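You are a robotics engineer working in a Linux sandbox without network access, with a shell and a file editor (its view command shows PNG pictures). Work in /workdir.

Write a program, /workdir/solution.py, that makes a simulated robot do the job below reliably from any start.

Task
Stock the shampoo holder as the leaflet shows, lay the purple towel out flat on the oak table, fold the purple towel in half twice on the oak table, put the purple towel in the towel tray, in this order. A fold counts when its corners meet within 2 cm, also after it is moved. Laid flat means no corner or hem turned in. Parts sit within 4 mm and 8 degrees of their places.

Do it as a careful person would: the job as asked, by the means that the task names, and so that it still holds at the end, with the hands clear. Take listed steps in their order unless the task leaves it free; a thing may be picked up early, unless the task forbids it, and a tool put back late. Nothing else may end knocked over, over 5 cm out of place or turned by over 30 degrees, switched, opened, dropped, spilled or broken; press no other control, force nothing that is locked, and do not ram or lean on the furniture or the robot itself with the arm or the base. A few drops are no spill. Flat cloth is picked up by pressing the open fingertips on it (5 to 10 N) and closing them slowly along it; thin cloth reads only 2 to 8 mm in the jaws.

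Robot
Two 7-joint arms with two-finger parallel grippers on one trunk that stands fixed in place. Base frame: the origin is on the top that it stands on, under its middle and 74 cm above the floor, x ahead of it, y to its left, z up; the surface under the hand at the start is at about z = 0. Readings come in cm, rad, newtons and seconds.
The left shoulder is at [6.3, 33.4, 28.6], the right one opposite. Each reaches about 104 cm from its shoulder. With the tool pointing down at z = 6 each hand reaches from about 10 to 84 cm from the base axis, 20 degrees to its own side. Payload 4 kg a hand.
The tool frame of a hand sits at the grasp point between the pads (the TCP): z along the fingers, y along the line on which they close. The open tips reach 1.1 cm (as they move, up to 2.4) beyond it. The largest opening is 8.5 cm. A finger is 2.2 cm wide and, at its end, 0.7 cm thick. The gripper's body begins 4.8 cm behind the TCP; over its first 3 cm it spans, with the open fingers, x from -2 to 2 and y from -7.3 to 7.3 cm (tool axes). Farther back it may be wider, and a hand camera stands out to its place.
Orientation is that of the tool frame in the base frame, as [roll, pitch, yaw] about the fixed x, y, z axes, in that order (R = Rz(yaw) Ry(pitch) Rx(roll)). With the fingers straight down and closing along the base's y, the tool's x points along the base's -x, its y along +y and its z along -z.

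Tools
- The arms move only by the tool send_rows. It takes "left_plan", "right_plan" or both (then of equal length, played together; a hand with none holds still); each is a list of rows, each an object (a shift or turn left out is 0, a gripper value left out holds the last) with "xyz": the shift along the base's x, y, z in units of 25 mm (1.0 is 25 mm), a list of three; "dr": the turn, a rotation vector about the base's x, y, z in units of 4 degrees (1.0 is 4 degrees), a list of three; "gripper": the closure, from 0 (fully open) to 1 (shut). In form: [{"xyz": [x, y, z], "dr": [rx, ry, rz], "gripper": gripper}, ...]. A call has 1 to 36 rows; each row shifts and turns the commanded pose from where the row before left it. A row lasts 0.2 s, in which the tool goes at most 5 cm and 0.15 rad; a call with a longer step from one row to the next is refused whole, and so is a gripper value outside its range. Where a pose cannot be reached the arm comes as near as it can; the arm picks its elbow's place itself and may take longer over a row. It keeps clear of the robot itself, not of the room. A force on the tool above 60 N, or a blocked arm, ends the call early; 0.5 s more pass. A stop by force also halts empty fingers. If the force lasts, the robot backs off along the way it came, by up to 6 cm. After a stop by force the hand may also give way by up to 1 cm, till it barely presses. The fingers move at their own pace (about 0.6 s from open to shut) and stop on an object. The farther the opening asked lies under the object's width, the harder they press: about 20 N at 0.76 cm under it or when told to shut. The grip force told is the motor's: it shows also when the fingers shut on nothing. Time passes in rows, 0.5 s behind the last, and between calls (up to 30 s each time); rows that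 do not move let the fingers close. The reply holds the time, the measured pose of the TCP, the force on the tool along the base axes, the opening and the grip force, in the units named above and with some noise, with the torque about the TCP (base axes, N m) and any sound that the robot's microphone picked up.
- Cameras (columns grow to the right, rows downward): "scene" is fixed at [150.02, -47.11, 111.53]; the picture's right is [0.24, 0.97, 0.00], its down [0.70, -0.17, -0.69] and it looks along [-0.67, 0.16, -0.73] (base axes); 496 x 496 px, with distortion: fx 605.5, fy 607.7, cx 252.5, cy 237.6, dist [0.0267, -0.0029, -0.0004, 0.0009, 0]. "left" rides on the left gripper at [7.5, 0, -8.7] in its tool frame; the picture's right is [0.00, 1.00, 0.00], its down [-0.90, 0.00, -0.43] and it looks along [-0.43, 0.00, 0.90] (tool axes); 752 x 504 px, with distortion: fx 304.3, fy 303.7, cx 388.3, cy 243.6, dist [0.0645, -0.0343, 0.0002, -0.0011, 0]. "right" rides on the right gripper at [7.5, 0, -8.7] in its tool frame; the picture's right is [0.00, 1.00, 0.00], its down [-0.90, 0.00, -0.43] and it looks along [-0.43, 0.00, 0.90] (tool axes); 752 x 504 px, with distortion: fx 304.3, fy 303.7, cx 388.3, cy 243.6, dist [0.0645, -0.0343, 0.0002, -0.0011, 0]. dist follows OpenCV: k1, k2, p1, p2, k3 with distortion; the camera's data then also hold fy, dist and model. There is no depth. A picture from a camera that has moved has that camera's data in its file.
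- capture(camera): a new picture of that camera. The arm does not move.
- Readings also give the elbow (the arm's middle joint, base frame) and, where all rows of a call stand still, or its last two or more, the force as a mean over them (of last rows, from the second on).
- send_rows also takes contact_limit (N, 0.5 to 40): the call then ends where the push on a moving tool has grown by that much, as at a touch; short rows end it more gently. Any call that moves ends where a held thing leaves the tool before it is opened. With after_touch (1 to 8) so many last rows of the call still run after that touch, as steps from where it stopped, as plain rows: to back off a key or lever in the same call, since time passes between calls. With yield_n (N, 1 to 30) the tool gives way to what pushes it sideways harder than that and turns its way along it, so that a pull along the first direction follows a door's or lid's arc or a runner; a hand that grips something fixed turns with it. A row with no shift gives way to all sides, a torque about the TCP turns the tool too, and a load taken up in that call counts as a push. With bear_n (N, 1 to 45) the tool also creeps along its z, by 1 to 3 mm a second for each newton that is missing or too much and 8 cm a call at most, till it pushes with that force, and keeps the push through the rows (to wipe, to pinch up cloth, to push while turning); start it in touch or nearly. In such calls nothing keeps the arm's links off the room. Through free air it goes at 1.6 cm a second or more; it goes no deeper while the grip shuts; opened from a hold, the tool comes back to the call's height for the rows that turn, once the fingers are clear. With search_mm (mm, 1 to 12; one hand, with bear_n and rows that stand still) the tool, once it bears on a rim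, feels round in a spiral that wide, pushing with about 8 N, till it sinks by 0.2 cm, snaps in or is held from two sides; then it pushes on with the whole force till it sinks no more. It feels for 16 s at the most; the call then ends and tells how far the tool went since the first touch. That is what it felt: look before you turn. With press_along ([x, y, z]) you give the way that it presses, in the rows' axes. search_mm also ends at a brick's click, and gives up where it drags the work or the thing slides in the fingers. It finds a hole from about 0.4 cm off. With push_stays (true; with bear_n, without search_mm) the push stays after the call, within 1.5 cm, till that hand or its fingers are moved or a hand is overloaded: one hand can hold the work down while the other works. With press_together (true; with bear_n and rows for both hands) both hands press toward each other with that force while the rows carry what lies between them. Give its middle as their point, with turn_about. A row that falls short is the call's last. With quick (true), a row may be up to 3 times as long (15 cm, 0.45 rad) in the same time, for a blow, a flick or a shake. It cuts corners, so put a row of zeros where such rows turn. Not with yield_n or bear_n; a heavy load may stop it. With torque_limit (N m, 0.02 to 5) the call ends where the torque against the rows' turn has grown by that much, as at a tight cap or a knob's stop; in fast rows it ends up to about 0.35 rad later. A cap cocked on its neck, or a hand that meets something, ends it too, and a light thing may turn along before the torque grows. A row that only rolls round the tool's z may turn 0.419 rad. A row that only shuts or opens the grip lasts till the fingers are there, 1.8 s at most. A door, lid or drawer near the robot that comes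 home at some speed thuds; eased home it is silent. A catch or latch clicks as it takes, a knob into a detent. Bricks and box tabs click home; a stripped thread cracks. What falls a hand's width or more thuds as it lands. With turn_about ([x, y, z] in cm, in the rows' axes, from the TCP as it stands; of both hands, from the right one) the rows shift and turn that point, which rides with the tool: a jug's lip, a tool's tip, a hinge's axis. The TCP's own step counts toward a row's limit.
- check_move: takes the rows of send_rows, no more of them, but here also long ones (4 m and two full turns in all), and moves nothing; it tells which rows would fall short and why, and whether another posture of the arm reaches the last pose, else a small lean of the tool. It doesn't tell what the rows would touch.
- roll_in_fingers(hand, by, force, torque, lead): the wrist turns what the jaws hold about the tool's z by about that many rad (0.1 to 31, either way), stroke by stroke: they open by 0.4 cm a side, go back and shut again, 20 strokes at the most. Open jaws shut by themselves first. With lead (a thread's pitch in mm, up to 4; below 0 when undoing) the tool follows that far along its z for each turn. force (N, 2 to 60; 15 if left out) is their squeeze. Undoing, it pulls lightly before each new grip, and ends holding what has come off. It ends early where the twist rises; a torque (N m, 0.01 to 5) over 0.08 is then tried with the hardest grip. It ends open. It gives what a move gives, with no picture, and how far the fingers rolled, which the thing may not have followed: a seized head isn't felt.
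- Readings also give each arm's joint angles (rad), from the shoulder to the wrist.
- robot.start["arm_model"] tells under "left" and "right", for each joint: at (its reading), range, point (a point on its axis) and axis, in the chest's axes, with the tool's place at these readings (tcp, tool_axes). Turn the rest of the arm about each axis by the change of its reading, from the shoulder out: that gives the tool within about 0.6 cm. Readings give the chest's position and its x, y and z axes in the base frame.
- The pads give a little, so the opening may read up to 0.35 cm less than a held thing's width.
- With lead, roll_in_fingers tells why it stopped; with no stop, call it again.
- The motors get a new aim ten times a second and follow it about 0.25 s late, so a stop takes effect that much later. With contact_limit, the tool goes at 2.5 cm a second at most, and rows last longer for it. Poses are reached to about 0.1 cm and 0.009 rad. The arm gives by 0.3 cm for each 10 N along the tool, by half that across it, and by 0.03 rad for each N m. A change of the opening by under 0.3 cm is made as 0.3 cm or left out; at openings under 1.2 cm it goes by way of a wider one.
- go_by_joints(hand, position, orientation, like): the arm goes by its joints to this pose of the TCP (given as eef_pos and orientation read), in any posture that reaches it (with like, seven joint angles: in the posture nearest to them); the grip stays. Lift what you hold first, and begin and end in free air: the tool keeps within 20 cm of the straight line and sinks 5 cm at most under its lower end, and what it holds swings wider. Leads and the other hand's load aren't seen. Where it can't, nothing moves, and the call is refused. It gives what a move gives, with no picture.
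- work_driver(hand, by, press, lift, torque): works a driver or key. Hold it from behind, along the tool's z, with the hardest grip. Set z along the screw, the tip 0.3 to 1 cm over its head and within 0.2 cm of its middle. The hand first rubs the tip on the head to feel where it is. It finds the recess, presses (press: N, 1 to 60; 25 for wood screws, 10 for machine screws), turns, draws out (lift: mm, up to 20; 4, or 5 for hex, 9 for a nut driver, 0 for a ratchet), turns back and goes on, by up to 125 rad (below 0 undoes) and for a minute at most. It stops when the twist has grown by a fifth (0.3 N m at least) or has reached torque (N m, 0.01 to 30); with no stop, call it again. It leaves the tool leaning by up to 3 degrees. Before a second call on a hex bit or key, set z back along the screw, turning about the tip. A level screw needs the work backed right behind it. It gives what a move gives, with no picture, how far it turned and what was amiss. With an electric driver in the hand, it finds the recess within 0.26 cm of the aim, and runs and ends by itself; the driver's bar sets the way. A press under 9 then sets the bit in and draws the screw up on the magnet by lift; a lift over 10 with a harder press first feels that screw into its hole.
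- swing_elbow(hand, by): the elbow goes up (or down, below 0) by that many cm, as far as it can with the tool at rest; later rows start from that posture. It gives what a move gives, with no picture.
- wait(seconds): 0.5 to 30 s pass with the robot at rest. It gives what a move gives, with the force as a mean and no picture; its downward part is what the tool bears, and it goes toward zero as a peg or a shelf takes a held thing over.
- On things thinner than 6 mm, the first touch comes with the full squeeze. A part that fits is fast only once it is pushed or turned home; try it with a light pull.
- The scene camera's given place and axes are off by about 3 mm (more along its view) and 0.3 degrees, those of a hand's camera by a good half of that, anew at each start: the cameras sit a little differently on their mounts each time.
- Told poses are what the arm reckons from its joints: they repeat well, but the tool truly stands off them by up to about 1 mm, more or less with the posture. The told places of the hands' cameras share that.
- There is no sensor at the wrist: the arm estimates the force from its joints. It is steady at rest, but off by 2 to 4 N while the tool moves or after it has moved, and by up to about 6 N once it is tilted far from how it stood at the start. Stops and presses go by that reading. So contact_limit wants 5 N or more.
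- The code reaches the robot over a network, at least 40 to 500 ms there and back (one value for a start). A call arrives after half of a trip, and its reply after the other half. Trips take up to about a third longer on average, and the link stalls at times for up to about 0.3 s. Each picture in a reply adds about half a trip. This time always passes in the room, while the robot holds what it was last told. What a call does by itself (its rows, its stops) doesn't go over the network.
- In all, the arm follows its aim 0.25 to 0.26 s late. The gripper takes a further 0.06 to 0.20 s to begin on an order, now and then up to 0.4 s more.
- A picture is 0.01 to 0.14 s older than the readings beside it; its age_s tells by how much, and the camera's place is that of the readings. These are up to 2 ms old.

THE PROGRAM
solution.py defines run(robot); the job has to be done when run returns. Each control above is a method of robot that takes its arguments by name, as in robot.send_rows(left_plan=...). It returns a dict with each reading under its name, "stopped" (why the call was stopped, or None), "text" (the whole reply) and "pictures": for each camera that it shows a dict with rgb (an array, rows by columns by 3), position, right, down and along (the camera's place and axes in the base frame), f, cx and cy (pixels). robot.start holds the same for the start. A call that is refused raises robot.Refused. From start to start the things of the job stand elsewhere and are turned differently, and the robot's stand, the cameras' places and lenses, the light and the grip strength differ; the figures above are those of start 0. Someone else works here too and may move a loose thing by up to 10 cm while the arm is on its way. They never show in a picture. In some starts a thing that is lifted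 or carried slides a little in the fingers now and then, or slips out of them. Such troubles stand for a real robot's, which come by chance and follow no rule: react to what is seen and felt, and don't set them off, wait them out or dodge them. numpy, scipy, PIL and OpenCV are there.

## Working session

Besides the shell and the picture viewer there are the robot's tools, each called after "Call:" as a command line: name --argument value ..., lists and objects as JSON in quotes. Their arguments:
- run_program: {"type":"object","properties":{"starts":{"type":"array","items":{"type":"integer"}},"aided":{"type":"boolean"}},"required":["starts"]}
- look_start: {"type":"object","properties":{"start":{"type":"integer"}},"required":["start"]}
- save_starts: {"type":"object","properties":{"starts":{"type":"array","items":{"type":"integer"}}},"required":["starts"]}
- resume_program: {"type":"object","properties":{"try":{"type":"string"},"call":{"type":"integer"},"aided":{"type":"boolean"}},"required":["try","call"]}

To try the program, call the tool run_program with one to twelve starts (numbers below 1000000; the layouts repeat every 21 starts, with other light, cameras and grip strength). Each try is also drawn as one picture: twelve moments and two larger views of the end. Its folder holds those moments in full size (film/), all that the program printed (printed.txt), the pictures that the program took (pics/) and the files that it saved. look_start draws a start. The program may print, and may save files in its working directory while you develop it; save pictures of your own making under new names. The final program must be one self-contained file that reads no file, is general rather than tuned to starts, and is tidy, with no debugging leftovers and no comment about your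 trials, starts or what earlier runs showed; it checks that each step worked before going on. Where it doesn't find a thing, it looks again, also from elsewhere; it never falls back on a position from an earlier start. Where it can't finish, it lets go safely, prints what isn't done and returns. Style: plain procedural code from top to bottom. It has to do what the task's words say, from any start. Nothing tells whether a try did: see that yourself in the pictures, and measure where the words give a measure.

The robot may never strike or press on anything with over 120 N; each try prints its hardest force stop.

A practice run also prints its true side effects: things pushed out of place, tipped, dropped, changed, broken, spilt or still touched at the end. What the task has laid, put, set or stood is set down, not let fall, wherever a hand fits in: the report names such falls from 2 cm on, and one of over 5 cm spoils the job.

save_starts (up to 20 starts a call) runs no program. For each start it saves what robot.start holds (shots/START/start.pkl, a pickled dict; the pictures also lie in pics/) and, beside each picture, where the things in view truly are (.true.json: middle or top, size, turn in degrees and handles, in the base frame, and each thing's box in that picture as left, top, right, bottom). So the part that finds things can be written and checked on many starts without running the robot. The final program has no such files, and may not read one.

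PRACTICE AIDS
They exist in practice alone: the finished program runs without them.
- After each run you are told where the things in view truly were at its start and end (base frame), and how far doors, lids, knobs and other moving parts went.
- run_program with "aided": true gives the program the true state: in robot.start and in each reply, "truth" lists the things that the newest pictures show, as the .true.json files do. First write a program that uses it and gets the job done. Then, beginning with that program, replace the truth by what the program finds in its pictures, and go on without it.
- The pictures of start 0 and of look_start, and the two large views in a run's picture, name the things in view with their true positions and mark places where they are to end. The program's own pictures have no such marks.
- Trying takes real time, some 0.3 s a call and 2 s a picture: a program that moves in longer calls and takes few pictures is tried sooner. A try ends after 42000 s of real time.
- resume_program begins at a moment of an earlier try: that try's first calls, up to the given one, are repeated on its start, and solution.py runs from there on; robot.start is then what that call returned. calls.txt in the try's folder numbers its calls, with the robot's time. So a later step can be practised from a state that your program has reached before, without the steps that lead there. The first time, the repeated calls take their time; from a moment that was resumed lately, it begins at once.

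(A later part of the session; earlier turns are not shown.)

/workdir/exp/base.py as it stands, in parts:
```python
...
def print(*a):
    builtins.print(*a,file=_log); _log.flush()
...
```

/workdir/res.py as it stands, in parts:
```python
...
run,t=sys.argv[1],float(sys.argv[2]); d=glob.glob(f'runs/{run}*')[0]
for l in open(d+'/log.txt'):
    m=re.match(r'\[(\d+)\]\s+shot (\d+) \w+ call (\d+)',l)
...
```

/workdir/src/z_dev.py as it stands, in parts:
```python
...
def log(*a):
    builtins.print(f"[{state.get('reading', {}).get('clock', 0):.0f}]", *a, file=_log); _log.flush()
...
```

Call:
run_program --starts '[106,107,111,113,114,115,116,117,118,120,124,122]' --aided true

```text
start 106: the program ran to its end; ended at 1004 s after 429 calls; force stops 0; side effects: none; picture: runs/027_start106/film.png
truly, at the start (base frame, cm): shampoo holder middle [50.1, -29.2, 1.5], turned -70.0 degrees; small shampoo bottle middle [71.2, -28.0, 5.8], turned 10.0 degrees; small rinse bottle middle [64.3, -33.6, 5.8], turned 174.0 degrees; scalp tonic bottle middle [46.9, -13.5, 5.8], turned 113.0 degrees; small mask tub middle [64.9, -45.0, 2.1], turned -85.0 degrees; scalp brush middle [76.7, -3.6, 2.4], turned -68.0 degrees; purple towel middle [64.3, 11.5, 2.1], its own corners [[67.2, 12.3, 0.3], [72.4, 5.2, 2.8], [70.3, 4.5, 4.1], [46.3, 11.0, 0.7]], 31% lying open; oak table top [49.8, 9.0, 0.0], turned 90.0 degrees; towel tray top [68.0, 45.5, 0.5], turned 90.0 degrees; shampoo holder leaflet middle [27.8, -25.0, 13.3], turned 94.0 degrees; towel tray middle [68.0, 45.5, 1.1], turned 90.0 degrees
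truly, at the end (base frame, cm): shampoo holder middle [50.1, -29.2, 1.5], turned -70.0 degrees; small shampoo bottle middle [71.2, -28.0, 5.8], turned 10.0 degrees; small rinse bottle middle [64.3, -33.6, 5.8], turned 174.0 degrees; scalp tonic bottle middle [46.9, -13.5, 5.8], turned 113.0 degrees; small mask tub middle [64.9, -45.0, 2.1], turned -85.0 degrees; scalp brush middle [76.7, -3.6, 2.4], turned -68.0 degrees; purple towel middle [31.3, 40.2, 1.1], its own corners [[37.0, 16.3, 0.3], [30.7, 35.5, 0.3], [29.4, 60.6, 0.3], [36.0, 42.8, 0.3]], 53% lying open; oak table top [49.8, 9.0, 0.0], turned 90.0 degrees; towel tray top [68.0, 45.5, 0.5], turned 90.0 degrees; towel tray middle [68.0, 45.5, 1.1], turned 90.0 degrees; shampoo holder leaflet middle [27.8, -25.0, 13.3], turned 94.0 degrees

start 107: the program ran to its end; ended at 1146 s after 538 calls; force stops 0; side effects: none; picture: runs/027_start107/film.png
truly, at the start (base frame, cm): shampoo holder middle [57.8, -24.8, 1.5], turned -141.0 degrees; small shampoo bottle middle [62.6, -3.7, 5.8], turned 175.0 degrees; small rinse bottle middle [73.7, -34.7, 5.8], turned -20.0 degrees; scalp tonic bottle middle [49.6, 1.6, 5.8], turned -165.0 degrees; small mask tub middle [75.1, -11.6, 2.1], turned 146.0 degrees; scalp brush middle [75.5, -25.8, 2.4], turned 100.0 degrees; purple towel middle [59.7, 17.1, 2.2], its own corners [[63.6, 16.7, 0.3], [65.7, 8.3, 2.5], [63.6, 8.0, 3.9], [42.9, 22.4, 0.7]], 29% lying open; oak table top [49.8, 19.0, 0.0], turned 90.0 degrees; towel tray top [68.0, 55.5, 0.5], turned 90.0 degrees; shampoo holder leaflet middle [33.6, -8.6, 13.3], turned 92.0 degrees
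truly, at the end (base frame, cm): shampoo holder middle [57.8, -24.8, 1.5], turned -141.0 degrees; small shampoo bottle middle [62.6, -3.7, 5.8], turned 175.0 degrees; small rinse bottle middle [73.7, -34.7, 5.8], turned -20.0 degrees; scalp tonic bottle middle [49.6, 1.6, 5.8], turned -165.0 degrees; small mask tub middle [75.1, -11.6, 2.1], turned 146.0 degrees; scalp brush middle [75.5, -25.8, 2.4], turned 100.0 degrees; purple towel middle [30.3, 38.0, 1.0], its own corners [[40.7, 17.1, 0.7], [35.1, 29.6, 0.3], [33.3, 61.8, 0.3], [30.1, 53.9, 0.3]], 44% lying open; oak table top [49.8, 19.0, 0.0], turned 90.0 degrees; towel tray top [68.0, 55.5, 0.5], turned 90.0 degrees; shampoo holder leaflet middle [33.6, -8.6, 13.3], turned 92.0 degrees

start 111: the program ran to its end; ended at 988 s after 475 calls; force stops 0; side effects: none; picture: runs/027_start111/film.png
truly, at the start (base frame, cm): shampoo holder middle [56.6, -16.7, 1.5], turned -129.0 degrees; small shampoo bottle middle [83.9, -24.4, 5.8], turned 129.0 degrees; small rinse bottle middle [46.7, -34.1, 5.8], turned -74.0 degrees; scalp tonic bottle middle [76.5, -29.5, 5.8], turned -37.0 degrees; small mask tub middle [62.8, -33.1, 2.1], turned -77.0 degrees; scalp brush middle [74.3, -39.1, 2.4], turned -149.0 degrees; purple towel middle [66.2, 6.5, 2.1], its own corners [[69.6, 7.5, 0.3], [74.8, 0.0, 3.2], [72.4, -1.0, 4.5], [49.1, 8.1, 0.7]], 29% lying open; oak table top [49.8, 4.0, 0.0], turned 90.0 degrees; towel tray top [68.0, 40.5, 0.5], turned 90.0 degrees; shampoo holder leaflet middle [31.5, -19.6, 13.3], turned 90.0 degrees
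truly, at the end (base frame, cm): shampoo holder middle [56.6, -16.7, 1.5], turned -129.0 degrees; small shampoo bottle middle [83.9, -24.4, 5.8], turned 129.0 degrees; small rinse bottle middle [46.7, -34.1, 5.8], turned -74.0 degrees; scalp tonic bottle middle [76.5, -29.5, 5.8], turned -37.0 degrees; small mask tub middle [62.8, -33.1, 2.1], turned -77.0 degrees; scalp brush middle [74.3, -39.1, 2.4], turned -149.0 degrees; purple towel middle [68.8, 40.0, 1.9], its own corners [[79.6, 46.7, 0.7], [79.5, 45.3, 2.1], [79.7, 43.3, 2.0], [78.1, 46.7, 2.6]], 26% lying open; oak table top [49.8, 4.0, 0.0], turned 90.0 degrees; towel tray top [68.0, 40.5, 0.5], turned 90.0 degrees; towel tray middle [68.0, 40.5, 1.1], turned 90.0 degrees

start 113: the program ran to its end; ended at 951 s after 456 calls; force stops 0; side effects: none; picture: runs/027_start113/film.png
truly, at the start (base frame, cm): shampoo holder middle [49.6, -29.7, 1.5], turned -79.0 degrees; small shampoo bottle middle [80.9, -43.6, 5.8], turned 7.0 degrees; small rinse bottle middle [75.0, -50.2, 5.8], turned -126.0 degrees; scalp tonic bottle middle [66.7, -37.0, 5.8], turned 169.0 degrees; small mask tub middle [74.8, -21.6, 2.1], turned -6.0 degrees; scalp brush middle [65.1, -24.4, 2.4], turned 51.0 degrees; purple towel middle [61.4, 1.9, 2.1], its own corners [[64.5, 2.7, 0.3], [70.1, -4.0, 2.2], [68.1, -4.8, 5.0], [44.0, -0.8, 0.8]], 31% lying open; oak table top [49.8, 4.0, 0.0], turned 90.0 degrees; towel tray top [68.0, 40.5, 0.5], turned 90.0 degrees
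truly, at the end (base frame, cm): shampoo holder middle [49.6, -29.7, 1.5], turned -79.0 degrees; small shampoo bottle middle [80.9, -43.6, 5.8], turned 7.0 degrees; small rinse bottle middle [75.0, -50.2, 5.8], turned -126.0 degrees; scalp tonic bottle middle [66.7, -37.0, 5.8], turned 169.0 degrees; small mask tub middle [74.8, -21.6, 2.1], turned -6.0 degrees; scalp brush middle [65.1, -24.4, 2.4], turned 51.0 degrees; purple towel middle [68.2, 40.6, 1.8], its own corners [[74.7, 47.9, 3.0], [78.1, 45.7, 1.7], [79.1, 48.1, 1.0], [77.4, 45.7, 0.7]], 27% lying open; oak table top [49.8, 4.0, 0.0], turned 90.0 degrees; towel tray top [68.0, 40.5, 0.5], turned 90.0 degrees; towel tray middle [68.0, 40.5, 1.1], turned 90.0 degrees; shampoo holder leaflet middle [26.6, -28.5, 13.3], turned 90.0 degrees

start 114: the program ran to its end; ended at 825 s after 374 calls; force stops 0; side effects: none; picture: runs/027_start114/film.png
truly, at the start (base frame, cm): shampoo holder middle [55.1, -7.7, 1.5], turned -173.0 degrees; small shampoo bottle middle [80.9, -20.1, 5.8], turned 145.0 degrees; small rinse bottle middle [68.6, -23.3, 5.8], turned 115.0 degrees; scalp tonic bottle middle [64.9, -34.2, 5.8], turned 108.0 degrees; small mask tub middle [68.9, -1.9, 2.1], turned -178.0 degrees; scalp brush middle [77.1, -29.9, 2.4], turned 63.0 degrees; purple towel middle [61.9, 10.1, 2.0], its own corners [[65.4, 10.2, 0.3], [67.9, 2.0, 2.8], [66.5, 2.3, 4.6], [45.0, 14.5, 0.8]], 31% lying open; oak table top [49.8, 14.0, 0.0], turned 90.0 degrees; towel tray top [68.0, 50.5, 0.5], turned 90.0 degrees; shampoo holder leaflet middle [27.1, -6.5, 13.3], turned 90.0 degrees
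truly, at the end (base frame, cm): shampoo holder middle [55.1, -7.7, 1.5], turned -173.0 degrees; small shampoo bottle middle [80.9, -20.1, 5.8], turned 145.0 degrees; small rinse bottle middle [68.6, -23.3, 5.8], turned 115.0 degrees; scalp tonic bottle middle [64.9, -34.2, 5.8], turned 108.0 degrees; small mask tub middle [68.9, -1.9, 2.1], turned -178.0 degrees; scalp brush middle [77.1, -29.9, 2.4], turned 63.0 degrees; purple towel middle [31.3, 42.7, 0.3], its own corners [[41.6, 19.5, 0.3], [16.0, 22.6, 0.3], [20.3, 65.6, 1.2], [46.6, 62.9, 0.3]], 100% lying open; oak table top [49.8, 14.0, 0.0], turned 90.0 degrees; towel tray top [68.0, 50.5, 0.5], turned 90.0 degrees; shampoo holder leaflet middle [27.1, -6.5, 13.3], turned 90.0 degrees

start 115: the program ran to its end; ended at 874 s after 406 calls; force stops 0; side effects: none; picture: runs/027_start115/film.png
truly, at the start (base frame, cm): shampoo holder middle [50.8, -27.5, 1.5], turned 178.0 degrees; small shampoo bottle middle [71.0, -54.4, 5.8], turned 102.0 degrees; small rinse bottle middle [71.0, -37.8, 5.8], turned -63.0 degrees; scalp tonic bottle middle [85.0, -29.6, 5.8], turned -78.0 degrees; small mask tub middle [63.1, -14.8, 2.1], turned -160.0 degrees; scalp brush middle [70.9, -27.8, 2.4], turned -139.0 degrees; purple towel middle [64.5, 3.7, 2.1], its own corners [[68.3, 3.8, 0.3], [71.1, -4.7, 3.2], [68.5, -5.1, 4.4], [47.8, 8.6, 0.7]], 29% lying open; oak table top [49.8, -1.0, 0.0], turned 90.0 degrees; towel tray top [68.0, 35.5, 0.5], turned 90.0 degrees; shampoo holder leaflet middle [29.1, -20.1, 13.3], turned 91.0 degrees
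truly, at the end (base frame, cm): shampoo holder middle [50.8, -27.5, 1.5], turned 178.0 degrees; small shampoo bottle middle [71.0, -54.4, 5.8], turned 102.0 degrees; small rinse bottle middle [71.0, -37.8, 5.8], turned -63.0 degrees; scalp tonic bottle middle [85.0, -29.6, 5.8], turned -78.0 degrees; small mask tub middle [63.1, -14.8, 2.1], turned -160.0 degrees; scalp brush middle [70.9, -27.8, 2.4], turned -139.0 degrees; purple towel middle [37.2, 30.9, 1.3], its own corners [[31.4, 20.1, 0.3], [41.6, 8.1, 0.3], [25.8, 32.0, 0.4], [39.9, 52.6, 0.5]], 46% lying open; oak table top [49.8, -1.0, 0.0], turned 90.0 degrees; towel tray top [68.0, 35.5, 0.5], turned 90.0 degrees; shampoo holder leaflet middle [29.1, -20.1, 13.3], turned 91.0 degrees; towel tray middle [68.0, 35.5, 1.1], turned 90.0 degrees

start 116: the program ran to its end; ended at 937 s after 422 calls; force stops 0; side effects: none; picture: runs/027_start116/film.png
truly, at the start (base frame, cm): shampoo holder middle [59.5, -30.3, 1.5], turned -149.0 degrees; small shampoo bottle middle [66.3, -5.4, 5.8], turned -154.0 degrees; small rinse bottle middle [53.6, -2.2, 5.8], turned 33.0 degrees; scalp tonic bottle middle [77.1, -24.8, 5.8], turned -65.0 degrees; small mask tub middle [76.9, -13.8, 2.1], turned -24.0 degrees; scalp brush middle [78.8, -37.5, 2.4], turned 57.0 degrees; purple towel middle [60.2, 8.9, 2.1], its own corners [[63.6, 9.1, 0.3], [66.8, 1.3, 3.3], [64.2, 0.2, 4.4], [43.1, 13.9, 0.8]], 30% lying open; oak table top [49.8, 9.0, 0.0], turned 90.0 degrees; towel tray top [68.0, 45.5, 0.5], turned 90.0 degrees; towel tray middle [68.0, 45.5, 1.1], turned 90.0 degrees; shampoo holder leaflet middle [26.8, -11.4, 13.3], turned 93.0 degrees
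truly, at the end (base frame, cm): shampoo holder middle [59.5, -30.3, 1.5], turned -149.0 degrees; small shampoo bottle middle [66.3, -5.4, 5.8], turned -154.0 degrees; small rinse bottle middle [53.6, -2.2, 5.8], turned 33.0 degrees; scalp tonic bottle middle [77.1, -24.8, 5.8], turned -65.0 degrees; small mask tub middle [76.9, -13.8, 2.1], turned -24.0 degrees; scalp brush middle [78.8, -37.5, 2.4], turned 57.0 degrees; purple towel middle [27.1, 38.7, 0.7], its own corners [[42.6, 55.1, 0.3], [18.8, 63.0, 2.2], [31.4, 22.5, 2.0], [29.2, 14.2, 0.5]], 67% lying open; oak table top [49.8, 9.0, 0.0], turned 90.0 degrees; towel tray top [68.0, 45.5, 0.5], turned 90.0 degrees; shampoo holder leaflet middle [26.8, -11.4, 13.3], turned 93.0 degrees

start 117: the program ran to its end; ended at 1089 s after 524 calls; force stops 0; side effects: none; picture: runs/027_start117/film.png
truly, at the start (base frame, cm): shampoo holder middle [49.7, -35.6, 1.5], turned -96.0 degrees; small shampoo bottle middle [50.4, -16.1, 5.8], turned -6.0 degrees; small rinse bottle middle [67.3, -37.8, 5.8], turned -93.0 degrees; scalp tonic bottle middle [86.1, -24.5, 5.8], turned 149.0 degrees; small mask tub middle [67.5, -27.4, 2.1], turned 160.0 degrees; scalp brush middle [62.9, -52.2, 2.4], turned -82.0 degrees; purple towel middle [61.7, -3.5, 2.1], its own corners [[64.2, -1.7, 0.3], [71.9, -8.1, 1.2], [70.1, -8.3, 4.8], [45.5, -8.7, 0.7]], 29% lying open; oak table top [49.7, -1.0, 0.0], turned 90.0 degrees; towel tray top [68.0, 35.5, 0.5], turned 90.0 degrees; shampoo holder leaflet middle [28.3, -25.3, 13.3], turned 96.0 degrees
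truly, at the end (base frame, cm): shampoo holder middle [49.7, -35.6, 1.5], turned -96.0 degrees; small shampoo bottle middle [50.4, -16.1, 5.8], turned -6.0 degrees; small rinse bottle middle [67.3, -37.8, 5.8], turned -93.0 degrees; scalp tonic bottle middle [86.1, -24.5, 5.8], turned 149.0 degrees; small mask tub middle [67.5, -27.4, 2.1], turned 160.0 degrees; scalp brush middle [62.9, -52.2, 2.4], turned -82.0 degrees; purple towel middle [69.0, 35.0, 1.8], its own corners [[76.9, 42.5, 2.0], [79.8, 40.5, 1.7], [79.2, 42.1, 1.0], [81.0, 39.3, 0.8]], 27% lying open; oak table top [49.7, -1.0, 0.0], turned 90.0 degrees; towel tray top [68.0, 35.5, 0.5], turned 90.0 degrees; towel tray middle [68.0, 35.5, 1.1], turned 90.0 degrees; shampoo holder leaflet middle [28.4, -24.7, 13.3], turned 96.0 degrees

start 118: the program ran to its end; ended at 1184 s after 501 calls; force stops 0; side effects: none; picture: runs/027_start118/film.png
truly, at the start (base frame, cm): shampoo holder middle [51.8, -18.1, 1.5], turned -31.0 degrees; small shampoo bottle middle [74.7, -21.3, 5.8], turned 55.0 degrees; small rinse bottle middle [65.0, -33.8, 5.8], turned 133.0 degrees; scalp tonic bottle middle [58.0, -1.1, 5.8], turned -32.0 degrees; small mask tub middle [67.5, -46.6, 2.1], turned -95.0 degrees; scalp brush middle [70.4, -10.6, 2.4], turned 153.0 degrees; purple towel middle [61.2, 14.9, 2.1], its own corners [[64.0, 16.2, 0.3], [70.8, 10.0, 1.8], [69.2, 9.5, 4.8], [44.6, 10.6, 0.7]], 30% lying open; oak table top [49.8, 9.0, 0.0], turned 90.0 degrees; towel tray top [68.0, 45.5, 0.5], turned 90.0 degrees; shampoo holder leaflet middle [26.7, -9.9, 13.3], turned 97.0 degrees; towel tray middle [68.0, 45.5, 1.1], turned 90.0 degrees
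truly, at the end (base frame, cm): shampoo holder middle [51.8, -18.1, 1.5], turned -31.0 degrees; small shampoo bottle middle [74.7, -21.3, 5.8], turned 55.0 degrees; small rinse bottle middle [65.0, -33.8, 5.8], turned 133.0 degrees; scalp tonic bottle middle [58.0, -1.1, 5.8], turned -32.0 degrees; small mask tub middle [67.5, -46.6, 2.1], turned -95.0 degrees; scalp brush middle [70.4, -10.6, 2.4], turned 153.0 degrees; purple towel middle [38.5, 29.0, 1.2], its own corners [[45.7, 19.3, 0.6], [44.1, 18.6, 0.3], [44.2, 19.5, 2.1], [45.4, 17.9, 0.9]], 27% lying open; oak table top [49.8, 9.0, 0.0], turned 90.0 degrees; towel tray top [68.0, 45.5, 0.5], turned 90.0 degrees; shampoo holder leaflet middle [26.7, -9.9, 13.3], turned 97.0 degrees; towel tray middle [68.0, 45.5, 1.1], turned 90.0 degrees

start 120: the program ran to its end; ended at 1050 s after 521 calls; force stops 0; side effects: none; picture: runs/027_start120/film.png
truly, at the start (base frame, cm): shampoo holder middle [58.6, -35.8, 1.5], turned 5.0 degrees; small shampoo bottle middle [86.5, -22.2, 5.8], turned 2.0 degrees; small rinse bottle middle [71.3, -47.3, 5.8], turned -13.0 degrees; scalp tonic bottle middle [76.7, -30.5, 5.8], turned -22.0 degrees; small mask tub middle [75.8, -40.0, 2.1], turned 119.0 degrees; scalp brush middle [57.3, -15.6, 2.4], turned 60.0 degrees; purple towel middle [69.7, 7.9, 2.2], its own corners [[72.3, 7.9, 0.3], [76.9, -0.3, 2.6], [75.2, 0.3, 5.2], [52.4, 9.2, 0.8]], 31% lying open; oak table top [54.8, 4.0, 0.0], turned 90.0 degrees; towel tray top [73.0, 40.5, 0.5], turned 90.0 degrees; shampoo holder leaflet middle [33.2, -15.1, 13.3], turned 91.0 degrees
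truly, at the end (base frame, cm): shampoo holder middle [58.6, -35.8, 1.5], turned 5.0 degrees; small shampoo bottle middle [86.5, -22.2, 5.8], turned 2.0 degrees; small rinse bottle middle [71.3, -47.3, 5.8], turned -13.0 degrees; scalp tonic bottle middle [76.7, -30.5, 5.8], turned -22.0 degrees; small mask tub middle [75.8, -40.0, 2.1], turned 119.0 degrees; scalp brush middle [57.3, -15.6, 2.4], turned 60.0 degrees; purple towel middle [73.8, 40.0, 1.8], its own corners [[84.1, 44.5, 2.0], [82.4, 45.5, 2.3], [86.2, 46.7, 0.9], [84.0, 46.7, 1.6]], 28% lying open; oak table top [54.8, 4.0, 0.0], turned 90.0 degrees; towel tray top [73.0, 40.5, 0.5], turned 90.0 degrees; towel tray middle [73.0, 40.5, 1.1], turned 90.0 degrees

start 124: the program ran to its end; ended at 927 s after 403 calls; force stops 0; side effects: none; picture: runs/027_start124/film.png
truly, at the start (base frame, cm): shampoo holder middle [60.0, -21.4, 1.5], turned 177.0 degrees; small shampoo bottle middle [76.0, -16.2, 5.8], turned -100.0 degrees; small rinse bottle middle [74.4, -27.2, 5.8], turned 44.0 degrees; scalp tonic bottle middle [67.9, 0.2, 5.8], turned 43.0 degrees; small mask tub middle [69.7, -39.3, 2.1], turned 120.0 degrees; scalp brush middle [85.6, -22.8, 2.4], turned -139.0 degrees; purple towel middle [63.3, 19.8, 2.1], its own corners [[66.5, 21.6, 0.3], [73.1, 15.6, 2.9], [71.1, 14.3, 4.4], [46.1, 16.3, 0.8]], 29% lying open; oak table top [54.8, 14.0, 0.0], turned 90.0 degrees; towel tray top [73.0, 50.5, 0.5], turned 90.0 degrees; shampoo holder leaflet middle [37.0, -15.0, 13.3], turned 87.0 degrees
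truly, at the end (base frame, cm): shampoo holder middle [60.0, -21.4, 1.5], turned 177.0 degrees; small shampoo bottle middle [76.0, -16.2, 5.8], turned -100.0 degrees; small rinse bottle middle [74.4, -27.2, 5.8], turned 44.0 degrees; scalp tonic bottle middle [67.9, 0.2, 5.8], turned 43.0 degrees; small mask tub middle [69.7, -39.3, 2.1], turned 120.0 degrees; scalp brush middle [85.6, -22.8, 2.4], turned -139.0 degrees; purple towel middle [40.2, 40.0, 0.7], its own corners [[24.4, 50.6, 0.3], [44.6, 58.5, 0.3], [28.3, 28.1, 0.3], [48.6, 16.8, 0.3]], 60% lying open; oak table top [54.8, 14.0, 0.0], turned 90.0 degrees; towel tray top [73.0, 50.5, 0.5], turned 90.0 degrees; shampoo holder leaflet middle [36.7, -14.0, 13.3], turned 84.0 degrees

start 122: the program ran to its end; ended at 657 s after 315 calls; force stops 0; side effects: none; picture: runs/027_start122/film.png
truly, at the start (base frame, cm): shampoo holder middle [59.3, -43.9, 1.5], turned 17.0 degrees; small shampoo bottle middle [84.6, -35.4, 5.8], turned -161.0 degrees; small rinse bottle middle [70.8, -20.9, 5.8], turned -116.0 degrees; scalp tonic bottle middle [81.2, -25.8, 5.8], turned -43.0 degrees; small mask tub middle [53.8, -19.9, 2.1], turned -89.0 degrees; scalp brush middle [75.8, -49.0, 2.4], turned -22.0 degrees; purple towel middle [39.3, -10.7, 2.1], its own corners [[40.5, -8.2, 0.3], [50.1, -10.1, 2.3], [48.8, -10.5, 5.2], [28.0, -23.7, 0.8]], 30% lying open; oak table top [28.8, -22.1, 0.0], turned 135.0 degrees; towel tray top [15.9, 16.6, 0.5], turned 135.0 degrees; shampoo holder leaflet middle [34.3, -57.8, 13.3], turned 130.0 degrees; towel tray middle [15.9, 16.6, 1.1], turned 135.0 degrees
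truly, at the end (base frame, cm): shampoo holder middle [59.3, -43.9, 1.5], turned 17.0 degrees; small shampoo bottle middle [84.6, -35.4, 5.8], turned -161.0 degrees; small rinse bottle middle [70.8, -20.9, 5.8], turned -116.0 degrees; scalp tonic bottle middle [81.2, -25.8, 5.8], turned -43.0 degrees; scalp brush middle [75.8, -49.0, 2.4], turned -22.0 degrees; purple towel middle [47.0, -7.2, 1.1], its own corners [[44.1, -22.5, 0.3], [63.2, -24.9, 0.4], [35.4, -9.9, 0.5], [34.8, 14.8, 0.3]], 60% lying open; oak table top [28.8, -22.1, 0.0], turned 135.0 degrees; towel tray top [15.9, 16.6, 0.5], turned 135.0 degrees; towel tray middle [15.9, 16.6, 1.1], turned 135.0 degrees
```

```bash
cd /workdir && cat > fa.py <<'E'
# fa.py RUNPREFIX : fold / carry accuracy per attempt (layers 1..4 from the bottom; along the fold way | sideways, relative to layer 1)
import re,glob,sys,numpy as np
def f(v): return ' '.join(f'{x:5.1f}' for x in v)
for d in sorted(glob.glob(f'runs/{sys.argv[1]}*')):
    L=open(d+'/log.txt').read().split('\n'); stage=-1; ev=[]; C=None; var=''; seq=''; out=[]
    for l in L:
        if 'CYCLE' in l: var=l.split('CYCLE')[1]; seq+='|'; stage=-1
        if 'TROUBLE' in l or 'FAILED' in l: ev.append('!'+l.split(' ',2)[2][:28]); seq+='!'
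        m=re.search(r'shut (\w+) (\S+) (\S+)',l)
        if m: ev.append(m[3])
        m=re.search(r'laid \[(.*?)\]',l)
        if m: ev.append('>'+m[1].replace(' ',''))
        if re.search(r'\] drag',l): seq+='d'
        if ' hang ' in l: seq+='L'
        m=re.match(r'\[(\d+)\] towel .* T (\[\[.*\]\])',l)
        if m: prev,C,t=C,np.array(eval(m[2])),m[1]
        m=re.search(r'STAGE (\S+)',l)
        if not m: continue
        new=int(m[1]); e=' '.join(ev); ev=[]
        if new>=0: seq+=str(new)
        if stage==0:
            mv=np.linalg.norm(C-prev,axis=1); top=[i for i in range(4) if mv[i]>10]
            if len(top)==2:
                mate={0:1,1:0,2:3,3:2}; w=(prev[mate[top[0]]]-prev[top[0]])[:2]; w/=np.linalg.norm(w)
                if len(sys.argv)>2: out.append(f"  {t:>4} F1 {var:10} over {f([(C[i]-C[mate[i]])[:2]@w for i in top])} side {f([(C[i]-C[mate[i]])[:2]@[-w[1],w[0]] for i in top])} z {f(C[top,2])} ->{new} {e}")
        if stage==1:
            mv=np.linalg.norm(C-prev,axis=1); moved=[i for i in range(4) if mv[i]>15]
            if len(moved)==2 and len(top)==2 and len(set(moved)&set(top))==1:
                lay=[[i for i in range(4) if (i in moved)==a and (i in top)==b][0] for a,b in((0,0),(0,1),(1,1),(1,0))]
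                w=(prev[lay[0]]-prev[lay[3]])[:2]; w/=np.linalg.norm(w); tag='F2'
            else: lay=None
        if stage==2 and lay:
            mid=np.array(eval(re.search(r'towel (\[.*?\])',[x for x in L if x.startswith(f'[{t}] towel')][0])[1])); w=np.array([np.cos(mid[2]),np.sin(mid[2])]); w*=np.sign(w@(C.mean(0)[:2]-mid[:2])); tag='  C'
        if stage in(1,2):
            if lay:
                D=C[lay,:2]-C[lay[0],:2]; g=np.linalg.norm(D[:,None]-D,axis=-1).max()
                out.append(f"  {t:>4} {tag:3}{var:10} max {g:4.1f} along {f(D[1:]@w)} side {f(D[1:]@[-w[1],w[0]])} z {C[:,2].max()} ->{new} {e}")
            else: out.append(f"  {t:>4} ?? {var} {stage}->{new} {e}")
        stage=new if new<3 else -1
    print(d[5:],seq); print('\n'.join(out))
E
python3 fa.py 027 1
```

```text
027_start106 |dLLLd!dL!!d!|LLLL0122ddd!
   807 F1  -0.3 -0.4 over  -0.2   0.3 side   0.3  -0.3 z   0.9   1.7 ->1 0.46 0.46 >0.46,0.42
   834 F2  -0.3 -0.4 max  2.5 along  -0.4   0.6  -1.9 side  -0.2  -0.4   0.1 z 2.9 ->2 0.57 >0.57
   872   C -0.3 -0.4 max  6.7 along  -3.3  -2.1  -5.9 side   2.2  -0.1   3.2 z 2.9 ->2 1.37 >1.06
   900   C -0.3 -0.4 max 10.0 along  -3.9  -2.9  -7.3 side   5.0   3.0   6.9 z 3.0 ->-1 1.41 >1.33
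027_start107 |dLL!L!LdLL!!|L0!0123|ddLLLdLLd!!!
   644 F1  -0.3 0.0  over  -1.0  -0.0 side  -0.7  -0.9 z   1.4   0.9 ->1 0.32 0.32 >0.32,0.32
   670 F2  -0.3 0.0  max  1.2 along   0.6   0.5  -0.3 side  -1.0  -0.9  -0.6 z 2.7 ->2 1.01 >1.04
   709   C -0.3 0.0  max  3.0 along  -0.2   0.0  -1.7 side  -0.8  -2.9  -0.4 z 3.2 ->3 1.44 >1.22
027_start111 |dLL0123|ddLL0123|dddLLL0123
   258 F1  -0.3 -0.4 over   0.4   0.2 side  -0.0   0.3 z   2.0   0.9 ->1 0.48 0.44 >0.44,0.44
   282 F2  -0.3 -0.4 max  3.0 along  -0.3   1.1  -1.5 side   0.1  -0.9  -2.3 z 2.9 ->2 0.76 >0.69
   315   C -0.3 -0.4 max  4.4 along  -1.3  -0.7  -4.3 side  -0.7  -1.0   0.9 z 3.2 ->3 1.45 >1.2
   554 F1  -0.5 -0.4 over   0.0   0.0 side  -0.3   0.1 z   2.0   1.1 ->1 0.39 0.44 >0.39,0.39
   579 F2  -0.5 -0.4 max  2.7 along  -0.1   0.7  -1.9 side   0.1  -0.5  -1.1 z 3.1 ->2 0.55 >0.53
   612   C -0.5 -0.4 max  4.5 along  -2.1  -1.3  -4.4 side   2.0  -0.3   1.0 z 3.5 ->3 1.24 >0.99
   929 F1  -0.5 0.0  over  -1.1  -1.1 side  -0.5  -1.0 z   2.0   1.1 ->1 0.44 0.28 >0.28,0.44
   953 F2  -0.5 0.0  max  1.5 along   0.5   0.5  -0.2 side  -0.6  -1.2   0.1 z 2.7 ->2 1.13 >1.13
   987   C -0.5 0.0  max  3.8 along  -0.0   0.3  -1.5 side  -1.4  -3.4  -0.1 z 2.6 ->3 1.52 >1.24
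027_start113 |dL0123|ddLL0123|dLLLL01!23
   210 F1  -0.3 -0.4 over  -0.1   2.0 side   0.2  -1.1 z   1.1   0.9 ->1 0.36 0.48 >0.48,0.36
   236 F2  -0.3 -0.4 max  2.2 along  -0.2   0.4  -0.7 side  -0.2   0.3  -1.6 z 2.1 ->2 1.05 >0.99
   270   C -0.3 -0.4 max  6.8 along  -4.1  -3.1  -5.3 side   4.2   3.2   4.3 z 2.8 ->3 1.29 >1.2
   499 F1  -0.5 0.0  over  -0.7  -0.3 side  -0.2  -0.5 z   1.5   0.9 ->1 0.48 0.33 >0.33,0.45
   522 F2  -0.5 0.0  max  1.2 along   0.2   0.4  -0.5 side  -0.7  -0.8   0.0 z 2.6 ->2 0.99 >0.87
   557   C -0.5 0.0  max  2.4 along   0.6   1.4  -0.1 side  -0.1  -1.9  -0.3 z 3.7 ->3 1.35 >1.17
   887 F1  -0.4 -0.4 over   1.7   0.1 side  -1.2  -0.2 z   1.2   1.9 ->1 0.45 0.51 >0.51,0.39
   915 F2  -0.4 -0.4 max  4.6 along   0.2  -0.6  -4.1 side   0.2  -2.0  -1.6 z 2.6 ->2 0.48 !the towel slipped >0.27
   951   C -0.4 -0.4 max  4.4 along   1.9   0.7  -2.5 side   2.3  -0.0   2.4 z 3.0 ->3 1.77 >1.35
027_start114 |ddLdLL0123|dddddL!!LL0!0!!
   388 F1  -0.5 0.0  over  -0.7  -0.2 side  -0.4  -1.6 z   2.2   2.6 ->1 0.44 0.44 >0.44,0.44
   411 F2  -0.5 0.0  max  2.5 along   0.6   1.0  -0.5 side  -0.4  -1.1  -2.4 z 3.1 ->2 0.63 >0.48
   444   C -0.5 0.0  max  4.6 along  -1.8  -1.5  -3.9 side   1.1   0.0   2.4 z 2.7 ->3 1.37 >1.11
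027_start115 |dL!LLLddLdL!|L0123|dd!!!!!!!!!!
   611 F1  -0.3 -0.4 over   1.2  -1.0 side  -1.3  -0.9 z   2.3   2.3 ->1 0.43 0.4 >0.4,0.4
   632 F2  -0.3 -0.4 max  1.6 along   0.8   1.1   0.5 side  -0.4  -0.6  -1.5 z 2.4 ->2 0.65 >0.65
   666   C -0.3 -0.4 max  2.8 along   1.2   1.4  -0.8 side   0.7  -0.7   1.0 z 2.4 ->3 1.01 >0.94
027_start116 |dL0123|ddLL0123|dddddLddddL!
   205 F1  -0.3 -0.4 over  -0.3   0.3 side  -0.2  -0.5 z   1.2   1.6 ->1 0.32 0.32 >0.32,0.32
   229 F2  -0.3 -0.4 max  1.8 along   0.2   1.4   0.3 side  -0.4  -1.1  -0.9 z 2.6 ->2 0.84 >0.76
   263   C -0.3 -0.4 max  4.3 along  -3.3  -1.6  -3.3 side   2.8  -0.1   1.5 z 3.0 ->3 1.12 >1.0
   489 F1  -0.5 0.0  over  -0.7   0.0 side  -0.4  -0.6 z   1.2   1.3 ->1 0.32 0.29 >0.29,0.32
   514 F2  -0.5 0.0  max  2.8 along   0.3   2.4   0.3 side  -0.8  -1.5  -1.3 z 2.9 ->2 0.72 >0.6
   549   C -0.5 0.0  max  4.5 along   1.8   4.0   1.7 side  -0.2  -2.1   0.2 z 4.1 ->3 1.63 >1.15
027_start117 |dLLL012dddL!|!L0123|ddLLL0123
   329 F1  -0.5 0.0  over  -0.9  -0.2 side  -0.3  -0.8 z   1.1   2.5 ->1 0.55 0.48 >0.48,0.53
   354 F2  -0.5 0.0  max  1.2 along   0.4   0.8  -0.4 side  -1.0  -0.6  -0.4 z 2.8 ->2 1.32 >1.23
   390   C -0.5 0.0  max  3.1 along   0.2   1.2  -0.4 side   0.7  -0.3   2.3 z 2.8 ->-1 1.56 >1.41
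   677 F1  -0.3 -0.4 over  -1.6   0.2 side  -0.1  -0.5 z   1.2   1.9 ->1 0.48 0.44 >0.44,0.44
   702 F2  -0.3 -0.4 max  1.6 along   0.2   0.4  -0.8 side  -1.6  -0.9  -0.8 z 2.1 ->2 1.28 >1.23
   736   C -0.3 -0.4 max  2.7 along  -0.4   0.1  -2.1 side  -0.6  -1.4   0.1 z 2.5 ->3 1.65 >1.43
  1027 F1  -0.3 0.0  over   0.9   0.8 side  -0.7  -0.6 z   2.7   1.3 ->1 0.44 0.44 >0.44,0.48
  1052 F2  -0.3 0.0  max  1.7 along   0.6   0.9  -0.2 side   0.9   0.4  -0.6 z 2.4 ->2 1.32 >1.41
  1089   C -0.3 0.0  max  5.2 along  -1.9  -1.2  -4.2 side   2.8   1.2   3.1 z 2.0 ->3 1.52 >1.41
027_start118 |dLL0123|ddLL0123|ddL!dLdLL01!
   280 F1  -0.5 0.0  over  -0.8   0.3 side  -0.3  -0.6 z   1.0   2.0 ->1 0.51 0.45 >0.45,0.33
   310 F2  -0.5 0.0  max  2.2 along   0.3   1.6  -0.1 side  -0.8  -1.5  -2.1 z 2.3 ->2 0.96 >0.72
   348   C -0.5 0.0  max  2.8 along  -0.9   0.5  -1.6 side   0.6  -1.5   0.4 z 2.8 ->3 2.07 >1.44
   594 F1  -0.5 -0.4 over   0.0  -0.2 side   0.0  -0.5 z   0.9   0.9 ->1 0.48 0.51 >0.48,0.45
   620 F2  -0.5 -0.4 max  1.3 along  -0.0   0.6  -0.3 side  -0.1  -0.7   0.2 z 2.5 ->2 1.05 >0.96
   658   C -0.5 -0.4 max  3.6 along   2.5   3.4   2.0 side   1.1  -1.2   1.8 z 3.2 ->3 1.77 >1.53
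  1158 F1  -0.5 -0.4 over   1.6   1.1 side   0.6   0.2 z   0.9   1.8 ->1 0.48 0.45 >0.45,0.45
027_start120 |dLLL0123|ddLLL01!12dd!|dddLL0123
   297 F1  -0.5 -0.4 over   0.9   0.8 side   1.1   0.6 z   1.8   1.3 ->1 0.4 0.4 >0.4,0.4
   319 F2  -0.5 -0.4 max  1.3 along   0.6   1.2   0.0 side  -0.9  -0.4   0.0 z 3.0 ->2 0.65 >0.5
   357   C -0.5 -0.4 max  3.5 along  -1.8  -1.0  -3.2 side  -1.6  -0.2  -1.4 z 2.8 ->3 1.3 >1.01
   619 F1  -0.4 0.0  over   1.0  -0.2 side  -0.7  -1.0 z   2.1   2.3 ->1 0.4 0.4 >0.4,0.4
   634 ??  -0.4 0.0 1->1 0.32 !the towel is not in the fing >0.32
   656 F2  -0.4 0.0  max  3.8 along   1.0   0.8  -2.3 side   0.3  -0.9  -1.6 z 3.2 ->2 0.65 >0.36
   689   C -0.4 0.0  max  6.1 along  -0.4  -0.3  -4.8 side   1.6  -0.9   3.2 z 2.4 ->-1 1.58 >1.44
   994 F1  -0.3 0.0  over   0.8  -0.5 side  -0.8  -0.5 z   1.8   1.4 ->1 0.36 0.4 >0.4,0.36
  1017 F2  -0.3 0.0  max  1.2 along   0.5   0.7  -0.3 side  -0.6  -0.9  -1.1 z 2.1 ->2 1.08 >1.08
  1050   C -0.3 0.0  max  4.0 along  -2.2  -1.9  -3.7 side  -0.2  -2.3  -1.5 z 2.3 ->3 1.48 >1.22
027_start122 |dL!!!!!!!!!!|!!!!!!!!!!!!|!!!!!!!!!!!!

027_start124 |dLL0!012dddd!|L!!!!!!!!!!!|!!!!!!!!!!!!
   286 F1  -0.5 0.0  over   0.4   0.4 side   0.6   0.7 z   1.7   1.3 ->1 0.42 0.42 >0.42,0.42
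   310 F2  -0.5 0.0  max  1.5 along   0.6   1.3  -0.2 side  -0.4  -0.1  -0.3 z 2.7 ->2 0.8 >0.68
   351   C -0.5 0.0  max  6.5 along  -2.9  -1.7  -4.2 side  -3.1  -2.9  -4.9 z 2.7 ->-1 1.03 >0.95
```

```bash
cd /workdir && grep -h "TROUBLE" runs/02[67]*/log.txt | cut -d' ' -f3- | sort | uniq -c | sort -rn; grep -h "   > " runs/02[67]*/log.txt | sed 's/^[^>]*> [0-9]* //; s/row [0-9]*/row N/; s/[0-9.]\+/#/g' | cut -c1-150 | sort | uniq -c | sort -rn | head -12; for s in 122 124 115 114; do echo == $s; grep -v "shot" runs/027_start$s/log.txt | grep -m1 -B7 -A0 "XXXX"; python3 - <<E
L=[l.rstrip()[:210] for l in open('runs/027_start$s/log.txt') if 'shot' not in l]
idx=[i for i,l in enumerate(L) if 'TROUBLE' in l]
k=[i for n,i in enumerate(idx[:-2]) if idx[n+2]-i<22][0] if '$s'!='114' else idx[-2]
print('\n'.join(L[k-7:k+9]))
E
done
```

```text
     37 the right hand did not arrive
     37 the left hand did not arrive
      8 the holder was not found
      7 the right hand has no free way
      2 the towel slipped
      2 the left hand has no free way
      1 the towel is not where it was
      1 the towel is not in the fingers
      1 the scalp brush is no longer where it was [[56.8, -3.7, 2.4], ('tilt', 0), ('foot_top_z', [0.0, 4.7])]
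      1 the right hand did not arrive [[56.0, -29.6, 1.9], ('tilt', 90), ('foot_top_z', [-0.3, 4.1])]
      1 the mask tub is no longer where it was [[66.2, -27.3, 2.1], ('tilt', 0), ('foot_top_z', [0.0, 4.2])]
     95 stopped in row N (right hand): the force on the tool changed by as much as was asked; the commanded pose now lies on the row's line, as far along as t
     41 right hand out of reach, approached as far as the arm can: row N (row #: the arm would meet the other arm; short by # cm and # rad)
     37 left hand out of reach, approached as far as the arm can: row N (row #: the arm would meet the other arm; short by # cm and # rad)
     28 stopped in row N (left hand): the force on the tool changed by as much as was asked; the commanded pose now lies on the row's line, as far along as th
      9 left hand out of reach, approached as far as the arm can: row N
      6 right hand out of reach, approached as far as the arm can: row N
      3 the right upper arm leant on something, up to # N
      2 stopped in row N (right hand): the held thing left the tool; the commanded pose is now the measured one
      2 stopped in row N (right hand): it sank and bears again, or is held from two sides; the commanded pose is now the measured one
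      2 left hand out of reach, approached as far as the arm can: row N (row #: joint # at its end (# is at the shoulder); short by # cm and # rad)
      1 the right tool went since the first touch: [-#, -#, -#]
      1 the right tool went since the first touch: [-#, -#, #]
== 122
[159]    elbow [2.4, -9.0, 2.3] [1.1, -3.5, 0.3] 1.7
[166]    elbow [6.8, -7.6, 2.1] [3.3, -3.1, 0.4] 1.8
[166] towel [44.63, -9.44, 2.4] [47.91, 23.91] area 0.62 2 T [[44.1, -22.5, 0.3], [63.2, -24.9, 0.4], [35.4, -9.9, 0.5], [34.8, 14.8, 0.3]] open 0.6 top 6.0
[166] sizes [[3.81, 41.5], [6.27, 7.42]] 0.612 tray -51.86
[166] STAGE -1
[166] tips [(0.18, [56.6, -25.8]), (0.93, [63.3, -24.9]), (0.26, [63.6, -10.6]), (0.31, [36.6, 14.3]), (0.34, [33.6, 13.6]), (0.57, [35.5, -9.7]), (0.27, [40.8, -22.2]), (0.29, [44.9, -25.5])]
[166] pairs [(0.65, [63.3, -24.9], [35.5, -9.7]), (0.26, [63.3, -24.9], [33.6, 13.6]), (0.25, [63.3, -24.9], [36.6, 14.3]), (0.25, [33.6, 13.6], [40.8, -22.2])] -13.9
[166] TROUBLE the left hand has no free way
[172] towel [44.59, -9.43, 2.39] [47.94, 23.83] area 0.617 1 T [[44.1, -22.5, 0.3], [63.2, -24.9, 0.4], [35.4, -9.9, 0.5], [34.8, 14.8, 0.3]] open 0.6 top 6.0
[172] sizes [[3.91, 41.6], [5.96, 7.43]] 0.611 tray -51.84
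[172] STAGE -1
[172] tips [(0.17, [56.3, -25.7]), (0.93, [63.3, -24.8]), (0.26, [63.4, -10.6]), (0.32, [36.6, 14.3]), (0.34, [33.6, 13.7]), (0.57, [35.6, -9.8]), (0.27, [40.8, -22.2]), (0.28, [44.8, -25.5])]
[172] pairs [(0.64, [63.3, -24.8], [35.6, -9.8]), (0.26, [63.3, -24.8], [33.6, 13.7]), (0.25, [63.3, -24.8], [36.6, 14.3]), (0.25, [33.6, 13.7], [40.8, -22.2])] -13.8
[183]    > 87 left hand out of reach, approached as far as the arm can: row 4 (row 4: the arm would meet the other arm; short by 3.0 cm and 0.035 rad)
[183] TROUBLE the left hand did not arrive
[184]    > 88 left hand out of reach, approached as far as the arm can: row 1
== 124
[523]    laid [0.46, 0.46] T [[24.4, 50.6, 0.3], [45.1, 58.8, 0.2], [28.4, 28.0, 0.3], [47.4, 17.4, 0.3]] open 0.57 top 4.0
[537] towel [36.68, 39.43, 1.59] [46.13, 23.68] area 0.606 1 T [[24.4, 50.6, 0.3], [44.6, 58.5, 0.3], [28.3, 28.1, 0.3], [48.6, 16.8, 0.3]] open 0.6 top 3.6
[537] sizes [[8.32, 45.84], [7.87, 12.21]] 0.628 tray -33.66
[537] STAGE -1
[537] tips [(0.28, [48.7, 18.0]), (0.43, [48.7, 61.3]), (0.22, [39.4, 62.4]), (0.84, [24.3, 50.9]), (0.9, [28.5, 28.4]), (0.29, [45.8, 17.0])]
[537] pairs [(0.52, [48.7, 61.3], [28.5, 28.4]), (0.38, [24.3, 50.9], [45.8, 17.0]), (0.37, [48.7, 18.0], [24.3, 50.9]), (0.32, [39.4, 62.4], [28.5, 28.4])] -12.2
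[546]    > 244 right hand out of reach, approached as far as the arm can: row 13 (row 13: the arm would meet the other arm; short by 2.6 cm and 0.052 rad)
[546] TROUBLE the right hand did not arrive
[548]    > 245 right hand out of reach, approached as far as the arm can: row 1
[548]    elbow [-8.7, 2.8, 3.1] [-6.4, 2.3, 1.7] 1.4
[556] towel [36.64, 39.45, 1.58] [46.2, 23.75] area 0.605 1 T [[24.4, 50.6, 0.3], [44.6, 58.5, 0.3], [28.3, 28.1, 0.3], [48.6, 16.8, 0.3]] open 0.6 top 3.6
[556] sizes [[8.37, 45.89], [7.97, 12.1]] 0.623 tray -33.74
[556] STAGE -1
[556] tips [(0.27, [48.7, 18.2]), (0.43, [48.7, 61.3]), (0.22, [39.4, 62.4]), (0.87, [24.3, 50.9]), (0.89, [28.5, 28.3]), (0.32, [45.8, 17.0])]
[556] pairs [(0.52, [48.7, 61.3], [28.5, 28.3]), (0.41, [24.3, 50.9], [45.8, 17.0]), (0.38, [48.7, 18.2], [24.3, 50.9]), (0.32, [39.4, 62.4], [28.5, 28.3])] -12.2
[565]    > 252 right hand out of reach, approached as far as the arm can: row 11 (row 11: the arm would meet the other arm; short by 2.9 cm and 0.07 rad)
== 115
[747]    elbow [-9.5, 3.6, 2.9] [-4.3, 1.8, 0.6] 1.6
[747] pinch right [30.8, 24.9] [0.87, -0.49] tilt -0.0 shift -0.65 1.0
[748]    > 346 right hand out of reach, approached as far as the arm can: row 1 (row 1: the arm would meet the other arm; short by 2.7 cm and 0.0 rad)
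[749]    > 347 right hand out of reach, approached as far as the arm can: row 1 (row 1: the arm would meet the other arm; short by 0.4 cm and 0.0 rad)
[750]    > 348 right hand out of reach, approached as far as the arm can: row 1 (row 1: the arm would meet the other arm; short by 1.7 cm and 0.0 rad)
[750]    shut True 6.49 3.96 [-0.5, -0.3, 0.6]
[752]    > 349 left hand out of reach, approached as far as the arm can: row 1 (row 1: the arm would meet the other arm; short by 3.5 cm and 0.122 rad)
[752] TROUBLE the left hand did not arrive
[753]    > 350 right hand out of reach, approached as far as the arm can: row 1 (row 1: the arm would meet the other arm; short by 2.3 cm and 0.0 rad)
[753] TROUBLE the right hand did not arrive
[761] towel [35.47, 30.49, 1.76] [46.15, 17.91] area 0.459 1 T [[31.4, 20.1, 0.3], [41.6, 8.1, 0.3], [25.8, 32.0, 0.4], [39.9, 52.6, 0.5]] open 0.46 top 4.5 gaps 01:15.7 32:25.0 03:33.6 12:28.7 02:13.2 13:44.5
[761] sizes [[12.7, 41.18], [5.02, 4.4]] 0.628 tray -27.5
[761] STAGE -1
[761] tips [(0.7, [37.6, 54.7]), (0.72, [26.0, 31.3]), (0.3, [30.2, 22.8]), (0.39, [41.0, 8.6])]
[761] pairs [(0.33, [37.6, 54.7], [30.2, 22.8]), (0.24, [37.6, 54.7], [41.0, 8.6])] -8.0
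[770]    > 357 right hand out of reach, approached as far as the arm can: row 7 (row 7: the arm would meet the other arm; short by 1.0 cm and 0.017 rad)
== 114
[773]    laid [0.44, 0.63] T [[41.6, 19.5, 0.3], [23.0, 22.7, 0.4], [23.6, 65.7, 1.0], [46.6, 62.9, 0.3]] open 0.86 top 2.9
[794] towel [31.29, 42.63, 1.47] [43.88, 26.65] area 1.001 2 T [[41.6, 19.5, 0.3], [16.1, 22.7, 0.3], [20.3, 65.6, 1.2], [46.6, 62.9, 0.3]] open 1.0 top 1.2
[794] sizes [[43.22, 43.51], [25.5, 26.3]] 0.968 tray -36.86
[794] flat? [[43.73, 26.31], [43.38, 25.04]] 0.43 [0.96, 0.84, 0.84, 0.81]
[794] STAGE 0
[794] flat? [[43.73, 26.31], [43.38, 25.04]] 0.43 [0.96, 0.84, 0.84, 0.81]
[794] plan 7.6 [('left', [-0.0, -0.4]), ('right', [0.18, -0.4])]
[794] TROUBLE the right hand has no free way
[802] towel [31.35, 42.63, 1.47] [43.3, 26.37] area 0.977 1 T [[41.6, 19.5, 0.3], [16.1, 22.7, 0.3], [20.3, 65.6, 1.2], [46.6, 62.9, 0.3]] open 1.0 top 1.2
[802] sizes [[42.71, 42.98], [25.47, 25.95]] 0.968 tray -36.85
[802] flat? [[43.09, 25.81], [42.92, 25.17]] 0.24 [0.95, 0.9, 0.87, 0.8]
[802] STAGE 0
[802] flat? [[43.09, 25.81], [42.92, 25.17]] 0.24 [0.95, 0.9, 0.87, 0.8]
[802] plan 7.7 [('left', [-0.0, -0.4]), ('right', [0.18, -0.4])]
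[815] pinch right [16.5, 24.5] [0.99, -0.1] tilt -0.0 shift -0.35 1.0
[821]    shut True -0.1 0.41 [-1.5, 1.3, -0.3]
```

```bash
cd /workdir && sed -n '244,247p' runs/027_start124/calls.txt | cut -c1-400; grep -c . runs/027_start124/calls.txt; ls runs/027_start124 | grep -v shot; for d in runs/02[67]*; do grep -n "would meet\|leant\|at its end" $d/log.txt | head -3 | cut -c1-190 | sed "s|^|${d:5} |; s/out of reach, approached as far as the arm can//"; done
```

```text
244 546.1 s send_rows
245 547.5 s swing_elbow
246 551.0 s send_rows
247 554.8 s send_rows
403
calls.txt
film
film.png
log.txt
pics
printed.txt
solution.py
026_start77 151:[334]    > 197 left hand : row 6 (row 6: the arm would meet the other arm; short by 2.3 cm and 0.035 rad)
026_start79 251:[768]    > 356 left hand : row 3 (row 3: the arm would meet the other arm; short by 1.0 cm and 0.017 rad)
026_start79 263:[789]    > 366 left hand : row 3 (row 3: the arm would meet the other arm; short by 2.7 cm and 0.035 rad)
026_start79 271:[805]    > 373 left hand : row 3 (row 3: the arm would meet the other arm; short by 4.0 cm and 0.035 rad)
026_start84 230:[527]    > 301 left hand : row 11 (row 11: the arm would meet the other arm; short by 1.8 cm and 0.052 rad)
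026_start85 149:[340]    > 195 right hand : row 8 (row 8: the arm would meet the other arm; short by 3.6 cm and 0.035 rad)
026_start87 221:[558]    > 298 left hand : row 2 (row 2: the arm would meet the other arm; short by 1.9 cm and 0.0 rad)
027_start106 98:[327]    > 140 right hand : row 12 (row 12: the arm would meet the other arm; short by 1.9 cm and 0.0 rad)
027_start106 135:[448]    > 189 right hand : row 10 (row 10: the arm would meet the other arm; short by 2.9 cm and 0.0 rad)
027_start107 210:[572]    > 268 right hand : row 10 (row 10: the arm would meet the other arm; short by 1.4 cm and 0.035 rad)
027_start113 35:[111]    > 50 right hand : row 8 (row 8: the arm would meet the other arm; short by 0.9 cm and 0.035 rad)
027_start113 320:[907]    > 430 left hand : row 20 (row 20: joint 1 at its end (1 is at the shoulder); short by 0.9 cm and 0.052 rad)
027_start113 323:[910]    > 432 left hand : row 7 (row 7: joint 1 at its end (1 is at the shoulder); short by 3.1 cm and 0.017 rad)
027_start114 234:[674]    > 304 right hand : row 8 (row 8: the arm would meet the other arm; short by 1.5 cm and 0.035 rad)
027_start115 51:[157]    > 72 right hand : row 12 (row 12: the arm would meet the other arm; short by 3.2 cm and 0.0 rad)
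027_start115 267:[745]    > 343 right hand : row 9 (row 9: the arm would meet the other arm; short by 1.4 cm and 0.0 rad)
027_start115 271:[748]    > 346 right hand : row 1 (row 1: the arm would meet the other arm; short by 2.7 cm and 0.0 rad)
027_start117 191:[561]    > 262 right hand : row 8 (row 8: the arm would meet the other arm; short by 2.0 cm and 0.0 rad)
027_start117 192:[561]    > 262 the right upper arm leant on something, up to 13 N
027_start117 195:[562]    > 263 the right upper arm leant on something, up to 8 N
027_start122 67:[183]    > 87 left hand : row 4 (row 4: the arm would meet the other arm; short by 3.0 cm and 0.035 rad)
027_start122 80:[206]    > 98 left hand : row 3 (row 3: the arm would meet the other arm; short by 0.8 cm and 0.0 rad)
027_start122 88:[220]    > 105 left hand : row 4 (row 4: the arm would meet the other arm; short by 1.1 cm and 0.017 rad)
027_start124 68:[220]    > 99 right hand : row 11 (row 11: the arm would meet the other arm; short by 3.3 cm and 0.052 rad)
027_start124 188:[546]    > 244 right hand : row 13 (row 13: the arm would meet the other arm; short by 2.6 cm and 0.052 rad)
027_start124 198:[565]    > 252 right hand : row 11 (row 11: the arm would meet the other arm; short by 2.9 cm and 0.07 rad)
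```

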